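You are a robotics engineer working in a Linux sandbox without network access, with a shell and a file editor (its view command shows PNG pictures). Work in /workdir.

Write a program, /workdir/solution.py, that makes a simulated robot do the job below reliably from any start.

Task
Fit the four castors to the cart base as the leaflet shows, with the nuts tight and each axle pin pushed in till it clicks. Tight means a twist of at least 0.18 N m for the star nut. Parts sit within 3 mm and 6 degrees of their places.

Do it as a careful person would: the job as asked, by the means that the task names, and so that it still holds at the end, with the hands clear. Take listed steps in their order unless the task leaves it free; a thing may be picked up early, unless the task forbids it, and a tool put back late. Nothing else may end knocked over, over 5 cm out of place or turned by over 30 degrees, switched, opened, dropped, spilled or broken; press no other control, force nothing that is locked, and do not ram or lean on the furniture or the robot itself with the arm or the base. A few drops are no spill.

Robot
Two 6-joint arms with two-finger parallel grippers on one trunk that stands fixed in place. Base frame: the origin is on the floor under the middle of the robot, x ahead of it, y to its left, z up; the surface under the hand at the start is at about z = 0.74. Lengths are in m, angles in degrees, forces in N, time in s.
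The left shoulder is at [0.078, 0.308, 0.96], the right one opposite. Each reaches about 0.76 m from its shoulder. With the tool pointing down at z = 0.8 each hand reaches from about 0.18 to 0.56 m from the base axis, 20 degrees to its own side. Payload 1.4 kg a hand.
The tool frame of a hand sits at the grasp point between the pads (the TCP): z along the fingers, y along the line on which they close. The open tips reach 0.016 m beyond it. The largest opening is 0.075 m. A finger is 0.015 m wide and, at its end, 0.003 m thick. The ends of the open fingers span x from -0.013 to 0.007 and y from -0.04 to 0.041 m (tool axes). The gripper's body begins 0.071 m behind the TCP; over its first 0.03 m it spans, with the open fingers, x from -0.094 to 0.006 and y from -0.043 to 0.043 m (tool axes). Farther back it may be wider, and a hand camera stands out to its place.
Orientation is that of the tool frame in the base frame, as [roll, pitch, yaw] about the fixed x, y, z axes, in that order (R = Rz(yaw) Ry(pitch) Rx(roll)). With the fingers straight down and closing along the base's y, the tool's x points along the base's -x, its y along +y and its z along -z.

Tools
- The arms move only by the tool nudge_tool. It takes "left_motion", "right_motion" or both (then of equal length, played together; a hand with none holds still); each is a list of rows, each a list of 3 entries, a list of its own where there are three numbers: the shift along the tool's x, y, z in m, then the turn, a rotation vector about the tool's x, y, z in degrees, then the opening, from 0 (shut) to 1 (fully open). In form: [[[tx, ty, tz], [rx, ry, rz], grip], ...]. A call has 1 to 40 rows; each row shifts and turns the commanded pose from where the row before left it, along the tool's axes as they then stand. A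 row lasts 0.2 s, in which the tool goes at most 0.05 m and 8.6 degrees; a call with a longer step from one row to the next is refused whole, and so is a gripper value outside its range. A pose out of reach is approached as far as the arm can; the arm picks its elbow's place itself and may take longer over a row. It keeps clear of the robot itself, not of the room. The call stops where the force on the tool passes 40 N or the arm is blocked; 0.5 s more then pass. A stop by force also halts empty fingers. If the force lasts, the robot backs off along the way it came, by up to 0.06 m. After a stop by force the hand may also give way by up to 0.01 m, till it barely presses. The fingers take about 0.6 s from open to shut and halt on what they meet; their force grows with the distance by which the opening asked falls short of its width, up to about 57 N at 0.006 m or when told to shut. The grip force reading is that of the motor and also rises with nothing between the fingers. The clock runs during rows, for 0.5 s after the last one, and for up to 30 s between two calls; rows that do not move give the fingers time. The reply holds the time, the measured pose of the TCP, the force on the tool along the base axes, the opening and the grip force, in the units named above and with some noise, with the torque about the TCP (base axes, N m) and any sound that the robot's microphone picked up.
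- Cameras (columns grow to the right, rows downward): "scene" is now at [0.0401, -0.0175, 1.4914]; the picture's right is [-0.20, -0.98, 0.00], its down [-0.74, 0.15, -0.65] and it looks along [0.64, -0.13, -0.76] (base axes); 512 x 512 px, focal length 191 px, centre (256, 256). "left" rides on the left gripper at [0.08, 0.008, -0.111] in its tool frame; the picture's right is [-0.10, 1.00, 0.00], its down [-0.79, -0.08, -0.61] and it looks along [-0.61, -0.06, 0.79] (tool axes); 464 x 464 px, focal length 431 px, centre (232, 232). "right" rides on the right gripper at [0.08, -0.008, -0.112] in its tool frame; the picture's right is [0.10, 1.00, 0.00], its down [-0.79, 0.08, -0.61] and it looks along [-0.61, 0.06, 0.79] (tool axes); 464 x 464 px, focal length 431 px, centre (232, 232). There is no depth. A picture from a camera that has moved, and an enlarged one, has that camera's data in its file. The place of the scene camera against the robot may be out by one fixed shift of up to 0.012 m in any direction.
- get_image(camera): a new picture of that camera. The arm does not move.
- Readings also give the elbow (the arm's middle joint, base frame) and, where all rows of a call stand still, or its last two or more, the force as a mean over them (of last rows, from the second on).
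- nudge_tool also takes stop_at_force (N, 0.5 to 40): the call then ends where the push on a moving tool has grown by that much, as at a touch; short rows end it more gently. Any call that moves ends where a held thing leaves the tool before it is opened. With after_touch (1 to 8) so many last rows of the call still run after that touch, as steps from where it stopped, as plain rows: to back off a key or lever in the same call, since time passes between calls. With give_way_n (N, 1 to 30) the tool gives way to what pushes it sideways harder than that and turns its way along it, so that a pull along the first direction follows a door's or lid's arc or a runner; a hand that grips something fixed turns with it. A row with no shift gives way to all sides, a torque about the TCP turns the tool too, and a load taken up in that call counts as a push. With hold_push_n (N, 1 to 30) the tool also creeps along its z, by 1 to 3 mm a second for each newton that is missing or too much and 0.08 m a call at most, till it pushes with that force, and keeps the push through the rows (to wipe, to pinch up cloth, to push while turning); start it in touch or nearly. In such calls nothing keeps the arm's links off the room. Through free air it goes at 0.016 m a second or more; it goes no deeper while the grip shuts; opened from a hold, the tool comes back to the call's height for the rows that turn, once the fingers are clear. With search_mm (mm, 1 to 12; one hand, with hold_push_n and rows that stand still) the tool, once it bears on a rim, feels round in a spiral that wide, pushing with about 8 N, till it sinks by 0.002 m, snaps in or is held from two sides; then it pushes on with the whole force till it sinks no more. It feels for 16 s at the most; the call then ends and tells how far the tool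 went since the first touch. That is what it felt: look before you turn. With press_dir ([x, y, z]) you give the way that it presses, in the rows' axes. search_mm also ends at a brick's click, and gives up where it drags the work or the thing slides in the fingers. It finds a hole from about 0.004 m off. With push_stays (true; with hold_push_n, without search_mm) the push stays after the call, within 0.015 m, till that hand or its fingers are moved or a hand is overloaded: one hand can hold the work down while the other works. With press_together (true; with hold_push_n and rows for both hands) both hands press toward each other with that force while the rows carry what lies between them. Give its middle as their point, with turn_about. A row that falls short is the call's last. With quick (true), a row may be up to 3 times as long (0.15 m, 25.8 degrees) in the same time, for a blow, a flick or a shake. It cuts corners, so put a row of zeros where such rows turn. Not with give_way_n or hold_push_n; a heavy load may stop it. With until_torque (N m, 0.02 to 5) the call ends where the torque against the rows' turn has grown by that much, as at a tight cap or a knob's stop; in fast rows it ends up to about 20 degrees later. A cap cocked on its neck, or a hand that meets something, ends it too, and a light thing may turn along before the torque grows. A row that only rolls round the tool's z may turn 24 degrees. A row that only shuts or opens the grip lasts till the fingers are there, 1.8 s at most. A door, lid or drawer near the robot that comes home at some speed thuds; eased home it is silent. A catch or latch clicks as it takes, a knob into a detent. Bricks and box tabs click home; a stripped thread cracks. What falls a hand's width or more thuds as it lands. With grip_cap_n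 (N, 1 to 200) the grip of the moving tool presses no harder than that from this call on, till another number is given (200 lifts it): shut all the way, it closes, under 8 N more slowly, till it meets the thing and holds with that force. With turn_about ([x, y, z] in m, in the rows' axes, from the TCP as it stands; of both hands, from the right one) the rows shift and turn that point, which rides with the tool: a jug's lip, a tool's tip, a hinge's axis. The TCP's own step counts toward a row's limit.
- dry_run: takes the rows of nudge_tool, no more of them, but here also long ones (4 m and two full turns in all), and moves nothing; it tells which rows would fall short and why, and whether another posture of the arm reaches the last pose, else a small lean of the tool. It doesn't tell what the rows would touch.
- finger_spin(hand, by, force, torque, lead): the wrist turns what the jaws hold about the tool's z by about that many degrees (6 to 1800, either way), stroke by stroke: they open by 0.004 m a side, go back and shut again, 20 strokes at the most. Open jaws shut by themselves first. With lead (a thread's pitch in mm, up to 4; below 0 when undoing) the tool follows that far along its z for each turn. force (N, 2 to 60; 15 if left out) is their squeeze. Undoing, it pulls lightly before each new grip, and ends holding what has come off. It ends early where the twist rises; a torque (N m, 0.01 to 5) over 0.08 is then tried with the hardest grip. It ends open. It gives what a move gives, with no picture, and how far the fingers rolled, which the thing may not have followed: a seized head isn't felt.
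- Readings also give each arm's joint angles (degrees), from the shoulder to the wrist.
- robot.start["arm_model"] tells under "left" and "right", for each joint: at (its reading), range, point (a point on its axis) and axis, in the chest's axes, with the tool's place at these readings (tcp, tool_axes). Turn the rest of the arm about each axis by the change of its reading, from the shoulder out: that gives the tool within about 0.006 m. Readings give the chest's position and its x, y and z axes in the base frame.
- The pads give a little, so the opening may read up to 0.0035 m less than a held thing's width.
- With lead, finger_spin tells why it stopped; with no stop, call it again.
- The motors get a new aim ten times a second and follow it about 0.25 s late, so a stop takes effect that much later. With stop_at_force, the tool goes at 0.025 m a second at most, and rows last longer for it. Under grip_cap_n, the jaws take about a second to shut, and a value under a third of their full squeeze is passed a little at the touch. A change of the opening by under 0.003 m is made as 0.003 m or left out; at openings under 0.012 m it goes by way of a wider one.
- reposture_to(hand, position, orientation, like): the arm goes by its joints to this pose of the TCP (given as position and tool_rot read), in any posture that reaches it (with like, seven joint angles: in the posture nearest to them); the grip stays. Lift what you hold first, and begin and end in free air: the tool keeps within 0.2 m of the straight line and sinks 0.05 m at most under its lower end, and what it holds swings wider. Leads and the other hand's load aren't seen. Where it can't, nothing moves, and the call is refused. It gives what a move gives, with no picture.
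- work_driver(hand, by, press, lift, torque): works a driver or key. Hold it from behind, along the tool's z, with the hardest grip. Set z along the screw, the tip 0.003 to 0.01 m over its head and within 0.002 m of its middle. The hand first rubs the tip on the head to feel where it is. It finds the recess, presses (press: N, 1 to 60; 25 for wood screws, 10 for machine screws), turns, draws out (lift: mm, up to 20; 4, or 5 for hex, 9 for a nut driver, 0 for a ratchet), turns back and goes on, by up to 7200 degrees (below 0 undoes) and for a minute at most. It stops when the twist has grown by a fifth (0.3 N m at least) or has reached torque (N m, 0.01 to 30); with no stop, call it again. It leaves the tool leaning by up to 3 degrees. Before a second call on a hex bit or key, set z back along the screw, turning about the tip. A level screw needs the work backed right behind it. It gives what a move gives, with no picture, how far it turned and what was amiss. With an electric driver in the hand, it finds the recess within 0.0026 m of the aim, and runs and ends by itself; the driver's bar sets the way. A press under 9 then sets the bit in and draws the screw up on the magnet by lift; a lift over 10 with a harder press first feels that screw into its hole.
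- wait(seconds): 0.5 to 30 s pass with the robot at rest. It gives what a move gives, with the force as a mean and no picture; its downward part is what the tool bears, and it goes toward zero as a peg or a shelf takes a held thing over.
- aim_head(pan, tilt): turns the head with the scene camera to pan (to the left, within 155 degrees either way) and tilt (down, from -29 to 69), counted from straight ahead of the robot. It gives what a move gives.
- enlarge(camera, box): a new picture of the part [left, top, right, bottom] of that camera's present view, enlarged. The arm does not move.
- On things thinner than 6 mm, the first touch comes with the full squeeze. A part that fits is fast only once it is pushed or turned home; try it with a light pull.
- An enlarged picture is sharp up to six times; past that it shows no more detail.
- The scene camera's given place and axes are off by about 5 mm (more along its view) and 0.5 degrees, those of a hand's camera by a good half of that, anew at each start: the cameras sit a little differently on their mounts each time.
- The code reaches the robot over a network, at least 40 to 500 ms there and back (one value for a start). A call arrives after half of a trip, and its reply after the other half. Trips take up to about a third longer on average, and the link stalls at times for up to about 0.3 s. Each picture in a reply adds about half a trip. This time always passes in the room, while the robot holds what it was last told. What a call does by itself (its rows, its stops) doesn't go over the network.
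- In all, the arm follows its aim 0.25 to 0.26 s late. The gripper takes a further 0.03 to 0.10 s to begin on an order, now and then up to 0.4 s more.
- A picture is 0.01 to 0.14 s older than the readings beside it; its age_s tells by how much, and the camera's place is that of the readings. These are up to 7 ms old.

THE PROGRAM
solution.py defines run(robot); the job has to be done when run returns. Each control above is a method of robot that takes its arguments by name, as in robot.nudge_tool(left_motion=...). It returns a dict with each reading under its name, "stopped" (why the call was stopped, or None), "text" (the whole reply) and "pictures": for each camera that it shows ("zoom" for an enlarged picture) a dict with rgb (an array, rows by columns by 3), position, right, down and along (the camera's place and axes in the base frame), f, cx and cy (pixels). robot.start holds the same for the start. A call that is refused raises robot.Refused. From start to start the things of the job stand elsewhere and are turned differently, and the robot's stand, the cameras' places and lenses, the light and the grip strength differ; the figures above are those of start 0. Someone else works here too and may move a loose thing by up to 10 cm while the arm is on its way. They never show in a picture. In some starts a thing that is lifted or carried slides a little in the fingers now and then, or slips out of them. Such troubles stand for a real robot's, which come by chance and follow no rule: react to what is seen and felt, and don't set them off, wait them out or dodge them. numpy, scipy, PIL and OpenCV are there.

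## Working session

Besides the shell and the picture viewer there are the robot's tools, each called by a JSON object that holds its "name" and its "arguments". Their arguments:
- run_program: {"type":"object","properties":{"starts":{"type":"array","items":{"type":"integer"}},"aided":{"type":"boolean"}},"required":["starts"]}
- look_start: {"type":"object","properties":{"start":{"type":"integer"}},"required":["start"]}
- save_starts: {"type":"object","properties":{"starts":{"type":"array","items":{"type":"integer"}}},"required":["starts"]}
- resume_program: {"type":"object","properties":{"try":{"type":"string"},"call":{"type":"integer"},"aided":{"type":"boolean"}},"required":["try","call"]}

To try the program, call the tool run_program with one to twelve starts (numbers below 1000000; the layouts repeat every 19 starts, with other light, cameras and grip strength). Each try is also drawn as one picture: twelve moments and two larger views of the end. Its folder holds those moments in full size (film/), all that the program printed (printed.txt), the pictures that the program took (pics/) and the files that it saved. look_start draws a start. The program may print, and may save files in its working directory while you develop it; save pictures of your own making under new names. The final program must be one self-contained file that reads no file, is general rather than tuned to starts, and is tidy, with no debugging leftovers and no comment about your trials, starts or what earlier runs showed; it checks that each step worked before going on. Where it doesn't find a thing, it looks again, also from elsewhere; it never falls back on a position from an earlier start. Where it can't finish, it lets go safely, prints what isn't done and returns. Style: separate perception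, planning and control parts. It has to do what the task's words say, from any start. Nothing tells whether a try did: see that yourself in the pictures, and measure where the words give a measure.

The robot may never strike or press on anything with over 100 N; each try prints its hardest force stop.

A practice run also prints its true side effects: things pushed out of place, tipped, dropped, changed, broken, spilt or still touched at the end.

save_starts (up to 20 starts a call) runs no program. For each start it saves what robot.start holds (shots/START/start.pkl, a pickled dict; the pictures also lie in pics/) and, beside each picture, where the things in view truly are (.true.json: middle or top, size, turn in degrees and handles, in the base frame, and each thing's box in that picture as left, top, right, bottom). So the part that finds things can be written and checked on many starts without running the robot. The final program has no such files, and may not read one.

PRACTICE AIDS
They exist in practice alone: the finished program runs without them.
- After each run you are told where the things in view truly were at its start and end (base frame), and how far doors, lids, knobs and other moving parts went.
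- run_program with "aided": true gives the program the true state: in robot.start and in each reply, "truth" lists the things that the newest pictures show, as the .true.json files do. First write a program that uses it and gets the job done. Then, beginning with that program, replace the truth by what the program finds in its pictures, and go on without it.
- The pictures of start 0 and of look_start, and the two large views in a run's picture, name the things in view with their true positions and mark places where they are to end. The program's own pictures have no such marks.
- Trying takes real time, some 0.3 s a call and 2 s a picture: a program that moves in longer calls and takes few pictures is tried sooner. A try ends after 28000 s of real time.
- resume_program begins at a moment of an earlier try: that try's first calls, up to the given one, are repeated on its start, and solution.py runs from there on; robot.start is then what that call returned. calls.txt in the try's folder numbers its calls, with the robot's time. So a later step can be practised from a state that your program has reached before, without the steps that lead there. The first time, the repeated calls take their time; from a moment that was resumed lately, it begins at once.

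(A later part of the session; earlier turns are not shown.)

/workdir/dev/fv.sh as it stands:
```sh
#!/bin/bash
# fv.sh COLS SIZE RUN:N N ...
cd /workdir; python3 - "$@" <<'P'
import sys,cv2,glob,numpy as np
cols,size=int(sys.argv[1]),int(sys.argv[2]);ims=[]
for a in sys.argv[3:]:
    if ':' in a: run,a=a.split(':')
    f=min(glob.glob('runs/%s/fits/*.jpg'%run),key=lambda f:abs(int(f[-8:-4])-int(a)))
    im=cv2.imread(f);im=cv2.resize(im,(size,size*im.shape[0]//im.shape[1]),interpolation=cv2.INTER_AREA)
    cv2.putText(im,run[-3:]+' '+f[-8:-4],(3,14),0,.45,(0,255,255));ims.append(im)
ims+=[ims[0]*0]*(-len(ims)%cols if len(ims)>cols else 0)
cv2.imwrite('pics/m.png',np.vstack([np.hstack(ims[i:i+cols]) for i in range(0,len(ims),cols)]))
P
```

```bash
cd /workdir && cat src/p7_job.py
```

```text
# ---------------------------------------------------------------- control: the job

def feeling(*radii):
    """Sideways offsets with which a part that is held back feels for its place."""
    return [np.zeros(2)] * 3 + [spot[:2] * MM for radius in radii for spot in lathe([(radius, 0)], sides=6)]


FEELS = dict(pad=feeling(1.5, 3), fork=feeling(1.5, 3), nut=feeling(.8, 1.5), wheel=feeling(1.5))
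LAGS = dict(pad=5 * MM, fork=5 * MM, nut=4 * MM, wheel=8 * MM)                          # how hard a part is fed
ENOUGH = dict(pad=1.5 * MM, fork=1.5 * MM, nut=2 * MM, wheel=2 * MM, pin=6.5 * MM)      # how near counts as gone in
PIN_AIMS = np.outer((.2, 2), UP) * MM   # a pin is offered at these heights in turn, as its tip sinks once it has missed
PIN_CAUGHT = 13 * MM                # with no more than this to go, a pin is through the near cheek
WOBBLE = pose(exp_rot(np.r_[np.zeros((1, 3)), lathe([(3.5, 0)], 0, sides=10), np.zeros((2, 3))] * DEG))
THREAD_PITCH = 1 * MM
PIN_HOME_GAP = (PIN_HEAD + CHEEK + CATCH) * MM


class Job:
    def __init__(self, robot):
        self.world = World(robot, {hand: Chain(robot.start, hand) for hand in HANDS})
        self.planner = Planner(self.world)
        self.arms = {hand: Arm(robot, hand, self.world.tools[hand]) for hand in HANDS}
        self.effort, self.refusals = Counter(), Counter()
        self.chosen, self.setback = None, Trouble("it took too many goes")

    # -- getting about

    def look(self, arm, sought=None):
        if arm.shaken:
            arm.settle()
        hidden = sought in self.world.loose() and not self.world.sees(arm.hand, arm.tool.T, sought)
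        return self.world.look(arm.hand, arm.gap, None if hidden else sought)

    def watch(self, arm, thing):
        """Looks at a thing that has to be there for the work to go on."""
        scores = self.look(arm, thing)
        if thing and thing.lost:
            raise Trouble("the %s is no longer where it was" % thing.kind)
        return scores

    def travel(self, arm, goal, gap=None):
        """Takes the tool to a pose over everything in the way, with the other arm drawn back."""
        for other in self.arms.values():
            if other is not arm:
                self.park(other)
        self.carry(arm, goal, gap)

    def carry(self, arm, goal, gap=None):
        start = arm.tool.T
        way = self.planner.way(arm.hand, goal, max(arm.gap, gap or 0))
        if way[0, 2, 3] > start[2, 3] + 5 * MM and not arm.follow(line(start, way[0])):
            raise Trouble("the hand was stopped as it rose")
        if arm.astray:
            arm.resume()
        arm.opening = arm.opening if gap is None else gap
        if not arm.follow(way, line(way[-1], goal), stride=.025 if self.world.held(arm.hand) else arm.STRIDE):
            if np.linalg.norm(difference(arm.tool.T, goal) / spread(32, 10)) > 1:
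                raise Trouble("the hand was stopped on its way")
            arm.resume()

    def park(self, arm):
        if arm.parked:
            return
        azimuth = (40 if arm.hand == "left" else -35) * DEG
        goal = pose(hanging(azimuth), np.r_[arm.chain.root[:2] + .14 * np.array([np.cos(azimuth), np.sin(azimuth)]), .94])
        if self.world.board.lost:
            arm.follow(arm.chain.between(arm.tool.T, goal, np.linspace(0, 1, 21)))
        else:
            self.carry(arm, goal)
        arm.parked = True

    def survey(self):
        for arm in self.arms.values():
            self.park(arm)
        scores = self.world.survey()
        DEBUG("survey", " ".join("%s:%.2f" % (t.kind, s) for t, s in scores.items()), "lost", [p.kind for p in self.world.parts if p.lost])
        return scores

    def visit(self, point, part=None, nearest=.18):
        """Takes a hand camera to where it sees a place well; gives the arm."""
        hand, goal = self.planner.vantage(point, part, nearest)
        self.travel(self.arms[hand], goal, None if self.world.held(hand) else .07)
        return self.arms[hand]

    def sight(self, part):
        try:
            arm = self.visit(part.middle, part)
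        except Trouble:
            self.survey()
            raise
        self.watch(arm, part)
        part.sighted = True

    def hunt(self, part):
        """Looks for a lost part with the hand cameras: where it was or seemed to be, then all over the table."""
        world, visited = self.world, []
        last = part.middle if part.parent else world.board.middle
        leads = [last] + [point for kind, point, _ in world.mirages if kind == part.kind] + world.leads.get(part.kind, [])
        rest = sorted(world.grid((-.12, .12), np.arange(-.5, .51, .2)), key=lambda p: np.linalg.norm(p - last))
        for point, nearest in [(p, .18) for p in leads] + [(p, .26) for p in rest]:
            if all(np.linalg.norm(point - other) > .03 for other in visited):
                visited.append(point)
                with suppress(Trouble):
                    if self.look(self.visit(point, None, nearest), part)[part]:
                        return
        part.misses += 1
        world.forget_misses(part.kind)
        raise Trouble("a %s is nowhere to be seen" % part.kind)

    def close_in(self, arm, goal, direction, end=0., sought=None):
        """Runs up along a line to a distance from a goal, which is measured anew on the way."""
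        if not arm.slide(backed(goal(), end + RUN_UP, direction), .015):
            raise Trouble("the hand was stopped as it came near")
        before = goal()
        arm.glide(before, direction, end + RUN_UP, end + RUN_UP / 2)
        self.watch(arm, sought)
        if np.linalg.norm(difference(goal(), before) / spread(10, 15)) > 1:
            if sought in self.world.loose():
                sought.sighted = False
            raise Trouble("things look different from near by")
        return arm.glide(goal(), direction, end + RUN_UP / 2, end)

    def hover(self, arm, part, over, gap):
        """Brings the fingers to a pose over a loose part; tells whether they are there and the part is where it was."""
        before = part.T
        if not part.sighted and not self.world.sees(arm.hand, over, part):
            return self.sight(part)
        self.travel(arm, over, gap)
        self.watch(arm, part)
        if not part.sighted:
            return self.sight(part)
        DEBUG("hover change", difference(nearest_like(part.kind, part.T, before), before) / spread(1, 1))
        return alike(part.kind, part.T, before)

    def withdraw(self, arm, gap):
        arm.set_gap(gap)
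        arm.slide(backed(arm.tool.T, .045))

    # -- bringing things within reach

    def rake(self, part, hand, gap, behind, way):
        """Draws a part nearer with the tips of the fingers."""
        arm, planned = self.arms[hand], part.middle
        if not self.hover(arm, part, backed(behind, .045, UP), gap):
            return

        def goal():
            return shift(*part.middle - planned) @ behind

        self.close_in(arm, goal, UP, sought=part)
        length, outward = min(np.linalg.norm(way), .11), -way / np.linalg.norm(way)
        short = arm.glide(backed(goal(), -length, outward), outward, length, 0, .01, .015)
        self.world.lay(part, backed(part.T, min(0, short + 6 * MM - length), outward), 8, 10)
        clear = backed(arm.tool.T, 6 * MM, outward + UP)
        arm.follow(line(arm.tool.T, clear), line(clear, backed(clear, .06, UP)))
        self.look(arm, part)

    def pull_base(self, goal):
        """Takes the base by its two near pegs and slides it to a pose."""
        base, grips = self.world.base, self.planner.base_handles()
        arms = {self.arms[hand]: grip for hand, grip in grips.items()}
        for arm, grip in arms.items():
            self.carry(arm, backed(base.T @ grip.T, .07), .035)
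            self.watch(arm, self.world.base)
        for arm, grip in arms.items():
            self.close_in(arm, lambda: base.T @ grip.T, UP, sought=base)
        drive({arm: arm.rows([arm.aim] * 5, [0] * 5) for arm in arms})
        DEBUG("base gaps", [arm.gap / MM for arm in arms])
        if all(arm.gap > 2 * MM for arm in arms):
            held = {arm: inv(base.T) @ arm.tool.T for arm in arms}
            for T in list(line(base.T, goal)) + [goal] * 2:
                aims = {arm: arm.chain.inverse(arm.aim) + .7 * (arm.joints(T @ held[arm]) - arm.tool.q) for arm in arms}
                if not drive({arm: arm.rows(line(arm.aim, arm.chain.forward(aims[arm]))[1::2]) for arm in arms}):
                    break
            drive({arm: arm.rows(line(arm.aim, arm.read)[1::2]) for arm in arms})
            seen = [arm.tool.T @ inv(held[arm]) @ grip.T for arm, grip in arms.items()]
            was = [base.T @ grip.T for grip in arms.values()]
            R = turn("z", heading(seen[0][:3, 3] - seen[1][:3, 3]) - heading(was[0][:3, 3] - was[1][:3, 3]))
            move = (np.mean(seen, 0)[:3, 3] - R @ np.mean(was, 0)[:3, 3]) * (1, 1, 0)
            self.world.lay(base, pose(R, move) @ base.T, 4, 2)
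        drive({arm: arm.rows([arm.aim] * 3, [.035] * 3) for arm in arms})
        for arm in arms:
            arm.slide(backed(arm.tool.T, .06, UP))
        for arm in arms:
            self.watch(arm, self.world.base)
        DEBUG("dragged", difference(base.T, goal) / spread(1, 1))

    def bring_base(self):
        """Pulls the base to where the hands reach all of its corners; tells whether it is there already."""
        base, planner = self.world.base, self.planner
        if base.lost:
            self.survey()
        goal = planner.base_goal()
        DEBUG("base", base.T[:2, 3], planner.base_cost(base.T), "goal", goal[:2, 3], planner.base_cost(goal))
        if planner.base_cost(base.T) < planner.base_cost(goal) + 1.5:
            return True
        self.pull_base(goal)

    # -- taking and leaving parts

    def fetch(self, site):
        """Takes up a part for a site, or does something that brings one within reach."""
        world = self.world
        lost = [p for p in world.parts if p.kind == site.kind and p.lost]
        if lost and not (self.chosen in world.loose() and self.chosen.sighted):
            self.survey()
        parts = sorted((p for p in world.loose() if p.kind == site.kind), key=lambda p: (p is not self.chosen, p.T[0, 3]))
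        if self.chosen in lost and self.chosen.lost or not parts:
            part, self.chosen = self.chosen if self.chosen in lost else lost[0], None
            self.hunt(part)
            self.chosen = part
        else:
            self.obtain(parts, site)

    def obtain(self, parts, site):
        """Takes up the first of the parts that has a way to the site; failing that, works toward one."""
        planner = self.planner
        for part in parts:
            pick = planner.pick(part, site)
            if pick:
                self.chosen = part
                return self.take(part, pick)
        for part in parts:
            self.chosen = part
            if not part.sighted:
                return self.sight(part)
            sweep = planner.sweep(part)
            pick = None if sweep and part.kind == "pad" and self.world.is_level(part, part.T) else planner.grab(part)
            if not pick or pick.grip.tilt > 51 and planner.failures[part, "rake"] < 4:
                sweep = sweep or planner.stretch(part)
                if sweep:
                    planner.failures[part, "rake"] += 1
                    return self.rake(part, *sweep)
            if pick:
                return self.take(part, pick, 1.)
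            blocker = planner.blocker(part)
            if blocker:
                return self.take(*blocker, 1.)
            part.sighted = False
        self.survey()
        raise Trouble("no %s can be got at" % site.kind)

    def take(self, part, pick, wear=0.):
        """Takes up a part; the wear makes the same grip dearer next time even if it works."""
        arm, grip, planned = self.arms[pick.hand], pick.grip, part.T
        if not self.hover(arm, part, backed(part.T @ pick.before, .055), grip.opening):
            return
        self.planner.failures[part, grip.key] += wear + 1

        def found():
            return nearest_like(part.kind, part.T, planned)

        short = self.close_in(arm, lambda: found() @ pick.before, way_out(found() @ pick.before), sought=part)
        if short < 6 * MM:
            arm.set_gap(0, 5)
        DEBUG("gripped", part.kind, "gap %.1f short %.1f" % (arm.gap / MM, short / MM))
        tool, gripped = arm.tool.T, grip.holds(arm.gap)
        slack = (inv(tool) @ found() @ pick.before)[:3, 3] * (1, 0, 1)
        arm.grip = grip.closed(arm.gap)
        if not (gripped and arm.slide(backed(tool, .045), .012) and arm.tool.T[2, 3] > tool[2, 3] + 8 * MM):
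            if arm.gap < 2 * MM:
                self.world.miss(part, True)
            self.withdraw(arm, grip.opening)
            part.loosen(spread((4, 4, 0), (0, 0, 8)))
            part.sighted = False
            raise Trouble("the fingers did not get hold of the %s" % part.kind)
        part.put(arm.tool.T @ shift(*slack) @ inv(pick.after) @ inv(found()) @ part.T, arm.tool, spread((1.2, .4, 1.2), (2, swing_of(part), 2)))
        part.score, part.misses = SURE, 0
        self.planner.failures[part, grip.key] -= 1
        self.world.forget_misses(part.kind)

    def check_hold(self, arm, part):
        if not arm.grip.holds(arm.gap):
            self.world.lose(part)
            arm.set_gap(arm.grip.opening)
            raise Trouble("the %s slipped out" % part.kind)

    def deliver(self, arm, part, site):
        """Takes a held part to the site, or to a place on its way there or out of the way."""
        self.check_hold(arm, part)
        seen = self.look(arm)[part] > CLEAR[part.kind]
        DEBUG("held", part.kind, "%.2f" % part.score, "gap %.1f" % (arm.gap / MM), "vs grip", difference(nearest_like(part.kind, part.local, inv(arm.grip.T)), inv(arm.grip.T)) / spread(1, 1))
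        drop = seen and part.kind == site.kind and self.planner.drop(part, site, arm.hand, arm.grip, True)
        if drop and drop.final:
            self.planner.failures[site, arm.hand, arm.grip.key] += 2
            if self.enter(arm, part, site, drop):
                return self.release(arm, part, site)
            drop = self.planner.drop(part, site, arm.hand, arm.grip, False)
        self.put_down(arm, part, drop or self.planner.unload(part, arm.hand, arm.grip))

    def put_down(self, arm, part, drop):
        world = self.world
        place, planned = inv(world.board.T) @ drop.goal, part.local

        def goal():
            return drop.tool_pose(part, world.board.T @ place)

        self.travel(arm, backed(goal(), RUN_UP + 5 * MM, UP))
        self.check_hold(arm, part)
        self.look(arm)
        if not alike(part.kind, part.local, planned):
            return
        arm.glide(goal(), UP, RUN_UP, 2 * MM)
        arm.feed(goal(), UP, 2.5 * MM, 2 * feeling(), 8 * MM)
        self.check_hold(arm, part)
        T = part.T
        arm.set_gap(arm.grip.opening)
        world.lay(part, world.lying(part.kind, nearest_like(part.kind, drop.goal, T)[:3, :3], apply(T, part.shape.centre)))
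        arm.slide(backed(arm.tool.T, .045))
        self.look(arm, part)

    # -- fitting parts

    def next_aim(self, site):
        """Where a part is offered from above: right over its place, or all round it once it has been refused twice."""
        count = self.refusals[site]
        return turn("z", 137.5 * DEG * count)[:, 0] * np.linalg.norm(FEELS[site.kind][3]) * (count > 1)

    def enter(self, arm, part, site, drop):
        """Brings a held part to its site and into it; tells whether it went in."""
        direction, sideways = way_in(site), part.kind == "pin"
        gate = GATES[part.kind] + (4 if sideways else 2) * MM
        aim, planned, start = np.zeros(3), part.local, gate + RUN_UP + 8 * MM * sideways

        def goal():
            return backed(drop.tool_pose(part, release_pose(site)), 1, aim)

        def inspect(sought=None):
            self.check_hold(arm, part)
            self.look(arm, sought)
            return (part.T[:3, 3] - release_pose(site)[:3, 3]) @ direction

        self.travel(arm, backed(backed(goal(), start, direction), 15 * MM, UP))
        for aim in PIN_AIMS if sideways else (self.next_aim(site) for _ in range(3)):
            self.check_hold(arm, part)
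            if arm.astray:
                arm.resume()
            scores = self.watch(arm, self.world.base)
            if site.under and not site.under.checked and scores.get(site.under.part, 1) < CLEAR[site.under.kind]:
                self.recheck(site.under)
                raise Trouble("the %s had to be checked" % site.under.kind)
            if not alike(part.kind, part.local, planned):
                break
            if sideways:
                arm.slide(backed(goal(), start, direction), .015)
            self.close_in(arm, goal, direction, gate)
            inspect()
            DEBUG("gate", part.kind, aim / MM, site.misfit(part.T)[0] / MM, "%.1f" % (site.misfit(part.T)[1] / DEG), TRUE(part, site))
            for _ in range(1 if sideways else 2):
                if sideways:
                    self.thread(arm, site, goal())
                else:
                    arm.feed(goal(), direction, ENOUGH[part.kind], FEELS[part.kind], LAGS[part.kind])
                left = inspect(self.world.base if sideways else None)
                DEBUG("entered", part.kind, "left %.1f" % (left / MM), site.misfit(part.T)[0] / MM, "%.1f" % (site.misfit(part.T)[1] / DEG), TRUE(part, site))
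                if left < ENOUGH[part.kind] and not self.world.base.lost:
                    return True
            self.refusals[site] += 1
            back = backed(arm.tool.T, start - left, direction)
            arm.swing(np.r_[arm.tool.T[None], line(arm.tool.T, back)], stride=.012)
            arm.slide(backed(back, 15 * MM, UP))
        self.check_hold(arm, part)
        return False

    def thread(self, arm, site, goal):
        """Finds the hole in the near cheek with a held pin, and works the pin on into the wheel."""
        direction = way_in(site)
        if arm.push(goal, direction, PIN_CAUGHT - 2 * MM, 10 * MM, 3 * MM) < PIN_CAUGHT or arm.seek(direction):
            arm.push(goal, direction, 0, 44 * MM, 9 * MM, site.T @ WOBBLE @ inv(site.T))
        self.world.base.loosen(spread((4, 1, 0), (0, 0, 1.5)))

    def release(self, arm, part, site):
        """Lets go of a part that has gone in, and sees that it stays there."""
        T = part.T
        arm.set_gap(arm.grip.opening)
        site.part = part.put(T if part.kind == "pin" else nearest_like(part.kind, release_pose(site), T), site.parent, spread(1.2, 2))
        arm.slide(backed(arm.tool.T, .045))
        score, (offset, angle) = self.look(arm).get(part), site.misfit(part.T)
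        DEBUG("placed", part.kind, score, offset / MM, "%.1f" % (angle / DEG))
        site.done = part.kind in ("pad", "fork", "wheel")
        for other in self.world.loose():
            other.sighted = False
        if site.done and score is not None and (score < CLEAR[part.kind] or np.linalg.norm(offset) > 2.8 * MM or angle > 4 * DEG):
            self.undo(site, score > CLEAR[part.kind])

    def undo(self, site, seen):
        """Takes note that a part is not in its place after all."""
        self.chosen, site.part, site.done = site.part, None, False
        self.world.lay(self.chosen, self.chosen.T).loosen(spread(1, 2))
        self.chosen.lost = not seen
        raise Trouble("the %s does not sit in its place" % site.kind)

    def recheck(self, site):
        """Takes a good look at a fitted part that may have been knocked out of its place."""
        score = self.watch(self.visit(site.part.middle, site.part), self.world.base).get(site.part, 1)
        DEBUG("doubted", site.kind, site.corner, score)
        site.checked = score > CLEAR[site.kind]
        if not site.checked:
            self.undo(site, False)

    def tighten(self, site):
        """Runs a nut down its stud, stroke by stroke, and tightens it."""
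        nut, (hand, grip, first, last) = site.part, self.planner.arc(site)
        arm, height = self.arms[hand], site.misfit(nut.T)[0][2]

        def at(angle, drop=0.):
            return backed(site.T @ pose(turn("z", angle)) @ grip.T, height - np.asarray(drop)[..., None], UP)

        def turned():
            return np.pi / 2 - wrap(heading((grip.T @ inv(at(first)) @ arm.tool.T @ inv(grip.T))[:3, 0]) + np.pi / 2)

        def measure():
            nut.put(backed(nearest_like("nut", site.T, nut.T), height, UP), self.world.base, 0)
            if self.look(arm, nut)[nut] < CLEAR["nut"]:
                self.withdraw(arm, grip.opening)
                self.watch(arm, self.world.base)
                if self.look(arm, nut)[nut] < CLEAR["nut"]:
                    self.undo(site, False)
                raise Trouble("the nut was not in sight")
            if site.misfit(nut.T)[0][2] < -3 * MM:   # only upside down do its lobes come so low
                nut.put(nut.T @ shift(z=22 * MM) @ HALF_TURNS["x"], self.world.base, 0)
                self.withdraw(arm, grip.opening)
                self.undo(site, True)
            DEBUG("nut height %.1f seen" % (height / MM), site.misfit(nut.T)[0] / MM)
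            return np.clip(site.misfit(nut.T)[0][2], 0, NUT_PROUD)

        self.travel(arm, backed(at(first), .045), grip.opening)
        self.watch(arm, self.world.base)
        height = measure()
        self.close_in(arm, lambda: at(first), way_out(at(first)))
        angles, lead = np.linspace(first, last, 13), (first - last) / (2 * np.pi) * THREAD_PITCH
        for stroke in range(int(2 * NUT_PROUD / lead)):
            if stroke % 3 == 2:
                height = (height + measure()) / 2
            arm.home_in(at(first))
            arm.set_gap(0, 3)
            press = 4 * MM * (height > NUT_PROUD - MM)
            DEBUG("stroke", stroke, "gap %.1f" % (arm.gap / MM), difference(arm.tool.T, at(first)) / spread(1, 1))
            drops = np.minimum(np.linspace(0, 4, 13), 1) * press + np.linspace(0, lead, 13)
            free = arm.swing(at(angles, drops), until_torque=.3)
            DEBUG("  end", free, "turned %.0f" % (turned() / DEG), "twist", arm.twist, "u6 %.2f" % ((arm.chain.inverse(arm.aim) - arm.tool.q)[5] / DEG), difference(arm.tool.T, at(first - turned(), lead)) / spread(1, 1))
            height = max(0, height - turned() / (2 * np.pi) * THREAD_PITCH)
            if not free and self.wrench(arm, at, first - turned()):
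                self.withdraw(arm, grip.opening)
                site.done = measure() < 1.5 * MM
                return
            arm.set_gap(grip.opening, 3)
            arm.swing(at(np.linspace(last if free else first - turned(), first, 13), np.linspace(press * free, 0, 13)))
        self.withdraw(arm, grip.opening)
        raise Trouble("the nut does not get tight")

    @staticmethod
    def wrench(arm, at, angle):
        """Turns a nut that has come to its seat a little further; tells whether it then takes enough twist."""
        twists, step = [], 3 * DEG
        for k in range(7):
            arm.swing(at(angle - step * np.array([k, k + 1])), pause=2)
            twists.append(arm.twist)
            DEBUG("  wrench", arm.twist, "u", (arm.chain.inverse(arm.aim) - arm.tool.q) / DEG)
            if k > 2 and np.mean(twists[-2:]) > .42:
                break
        arm.play([arm.read] * 2)
        return np.mean(twists[-2:]) > .3

    def squeeze(self, site):
        """Presses a pin home between the fingers, against the catch on the far cheek."""
        fork, pin = site.parent, site.part
        proud = np.clip(-site.misfit(pin.T)[0][0], 0, PIN_PROUD + ENOUGH["pin"])
        hand, grip = self.planner.choose(fork.T @ shift(y=proud / 2), SQUEEZES, without=[pin])
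        arm = self.arms[hand]

        def goal(out=proud):
            return fork.T @ shift(y=out / 2) @ grip.T

        self.travel(arm, backed(goal(), .045), grip.opening)
        self.watch(arm, self.world.base)
        self.close_in(arm, goal, way_out(goal()))
        outs = np.r_[np.arange(proud + 6 * MM, MM, -3.2 * MM), -2 * MM, -15 * MM, [-PIN_HOME_GAP] * 3]
        joints = arm.joints(np.array([goal(out) for out in outs.clip(0, proud)]))
        arm.play(arm.chain.forward(arm.chain.inverse(arm.aim) + joints - joints[0]), PIN_HOME_GAP + outs)
        gap, clicked = arm.gap, "snap" in arm.text
        DEBUG("squeezed gap %.1f" % (gap / MM), clicked)
        self.withdraw(arm, min(gap + 20 * MM, grip.opening))
        if gap < PIN_HOME_GAP - 6 * MM and not clicked:
            if self.look(arm).get(pin, 0) < CLEAR["pin"]:
                self.undo(site, False)
            raise Trouble("the fingers missed the pin")
        pin.put(backed(nearest_like("pin", site.T, pin.T), max(0, gap - PIN_HOME_GAP), way_in(site)), fork, spread(.5, 1))
        site.done = clicked or gap < PIN_HOME_GAP + .9 * MM

    # -- the whole

    def advance(self, site):
        """Does the next thing that a site needs; tells whether it is done."""
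        world = self.world
        holding = [(arm, world.held(hand)) for hand, arm in self.arms.items() if world.held(hand)]
        if world.base.lost:
            self.survey()
        elif holding:
            self.deliver(*holding[0], site)
        elif site.part is None:
            self.fetch(site)
        else:
            (self.tighten if site.kind == "nut" else self.squeeze)(site)
        return site.done

    def review(self, kind):
        """Looks over the work after a step."""
        scores = self.survey()
        for site in self.world.sites:
            if site.kind == kind and kind not in ("nut", "pin") and scores.get(site.part, 1) < .45:
                self.recheck(site)

    def todo(self):
        """The open sites of the first step that has any, the far ones first."""
        sites, middle = [s for s in self.world.sites if not s.done], self.world.base.T[0, 3]
        return sorted((s for s in sites if s.kind == sites[0].kind), key=lambda s: (s.T[0, 3] < middle, s.T[1, 3]))

    def prepare(self):
        for _ in range(8):
            try:
                if self.bring_base():
                    return
            except Trouble as trouble:
                DEBUG("TROUBLE", trouble)
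                self.setback = trouble
        if self.world.base.lost:
            raise self.setback

    def assemble(self):
        """Works through the sites, turning to another of the same step where one makes trouble."""
        while self.todo():
            todo = self.todo()
            site = min(todo, key=lambda s: self.effort[s] // 24)
            if self.effort[site] > 64 or sum(self.effort.values()) > 300:
                raise self.setback
            self.effort[site] += 1
            try:
                if self.advance(site) and len(todo) == 1:
                    self.review(site.kind)
            except Trouble as trouble:
                DEBUG("TROUBLE", trouble)
                self.setback = trouble
                self.effort[site] += 3

    def stand_down(self):
        """Puts down whatever is still held, and draws both hands back."""
        for hand, arm in self.arms.items():
            for _ in range(3):
                with suppress(Trouble, self.world.robot.Refused):
                    part = self.world.held(hand)
                    if part:
                        self.put_down(arm, part, self.planner.unload(part, hand, arm.grip))
                    elif not arm.parked:
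                        arm.set_gap(max(arm.opening, min(arm.gap + 10 * MM, arm.FULL_GAP)))
                        self.park(arm)


def run(robot):
    job = Job(robot)
    try:
        job.prepare()
        job.assemble()
    except (Trouble, robot.Refused) as trouble:
        missing = Counter(site.kind for site in job.world.sites if not site.done)
        print("Gave up: %s. Not fitted: %s." % (trouble, ", ".join("%d x %s" % (n, kind) for kind, n in missing.items())))
    else:
        print("All four castors are fitted.")
    job.stand_down()
```

```bash
cd /workdir && sed -n 60,96p runs/034_start150/log.txt | cut -c1-200; ls runs/034_start150/fits | head -40 | tr '\n' ' '; dev/fv.sh 3 380 034_start150:116 034_start150:120 034_start150:125 034_start150:129 034_start150:216 034_start150:253
```

```text
[78]   glide 10.0 left 10.1 [-0.65  0.13  0.    0.06  0.55 -0.16]
[79]   glide 6.0 left 6.1 [-0.22 -0.67  0.    0.07  0.05 -0.17]
[80]   glide 2.0 left 2.3 [ 0.28 -0.67  0.   -0.03  0.05 -0.19]
[81]   feed -0.7 left -0.5 [0. 0.] [-0.22 -0.19  0.   -0.03  0.05 -0.19]
[82]   feed -3.7 left -0.6 [0. 0.] [-0.02 -0.08  0.   -0.03  0.05 -0.19]
[86]   settle 0.02
[87] look base:0.59 pad*:0.77
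[87] pick pad [ 0.39 -0.01  0.78] (1, -1) start 0.0 total 0.2 right grip 2 10 0
[90]   settle 0.00
[91] look board:0.84 base:0.67 fork:0.77 pad*:0.78
[91] hover change [ 0.43  1.17  0.04 -0.01  0.05  0.07]
[93]   glide 21.7 left 20.6 [-0.3  -0.12  0.   -0.02  0.34  0.01]
[94]   glide 17.3 left 19.2 [ 1.29  0.39 -0.    0.19 -0.15 -0.06]
[95]   glide 13.0 left 14.0 [ 0.19 -0.02  0.    0.19 -0.05  0.04]
[96]   settle 0.09
[97] look base:0.81 pad*:0.79
[98]   glide 8.7 left 9.8 [ 0.2  -0.27  0.    0.26 -0.17  0.08]
[99]   glide 4.3 left 3.4 [-1.   -1.96  0.   -0.25  0.31  0.09]
[100]   glide 0.0 left 0.2 [-0.59 -0.16  0.   -0.15  0.21 -0.19]
[101] gripped pad gap 49.0 short 0.2
[103]   settle 0.04
[104] look pad*:0.78 base:0.66
[104] held pad 0.78 gap 49.0 vs grip [-0.24  0.02  0.58 -0.01 -0.18 -0.27]
[104] drop pad 0.2 0 [ 0.51 -0.1 ]
[107]   settle 0.07
[108] look pad:0.78 board:0.02 pad:0.11 pad:0.00 pad:0.21 fork:0.05 fork:0.37 base*:0.18
[108] TROUBLE the base is no longer where it was
[114] adopt base 1 0 [0.75 0.32 0.21 0.18]
[114] survey board:0.61 pad:0.82 pad:0.85 pad:0.85 fork:0.67 fork:0.67 fork:0.66 fork:0.66 base:0.74 wheel:0.77 wheel:0.77 wheel:0.74 wheel:0.76 pin:0.78 pin:0.75 pin:0.71 pin:0.74 nut:0.73 nut:0.59 n
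[115]   settle 0.05
[116] look pad*:0.51 board:0.40 pin:0.65 pin:0.73 nut:0.76 nut:0.52
[116] held pad 0.51 gap 49.0 vs grip [-0.34 -0.01  0.79  0.01 -0.47 -0.27]
[116] drop pad 2.1 0 [ 0.51 -0.1 ]
[118]   settle 0.09
[119] look pad:0.79 board:0.02 pad:0.00 pad:0.07 pad:0.02 fork:0.00 fork:0.31 base*:0.03
[121]   glide 47.2 left 52.0 [ 1.14 -0.47  0.    0.22 -0.45 -0.13]
[122]   glide 42.8 left 51.9 [ 1.75  0.15  0.    0.33 -0.65 -0.15]
0013.jpg 0016.jpg 0022.jpg 0031.jpg 0051.jpg 0053.jpg 0057.jpg 0063.jpg 0070.jpg 0074.jpg 0087.jpg 0091.jpg 0097.jpg 0104.jpg 0108.jpg 0116.jpg 0119.jpg 0125.jpg 0129.jpg 0216.jpg 0253.jpg 0258.jpg 0262.jpg 0282.jpg 0285.jpg 0288.jpg 0294.jpg 0301.jpg 0305.jpg 0311.jpg 0315.jpg 0338.jpg 0342.jpg 0346.jpg 0351.jpg 0357.jpg 0364.jpg 0368.jpg 0374.jpg 0378.jpg 
```

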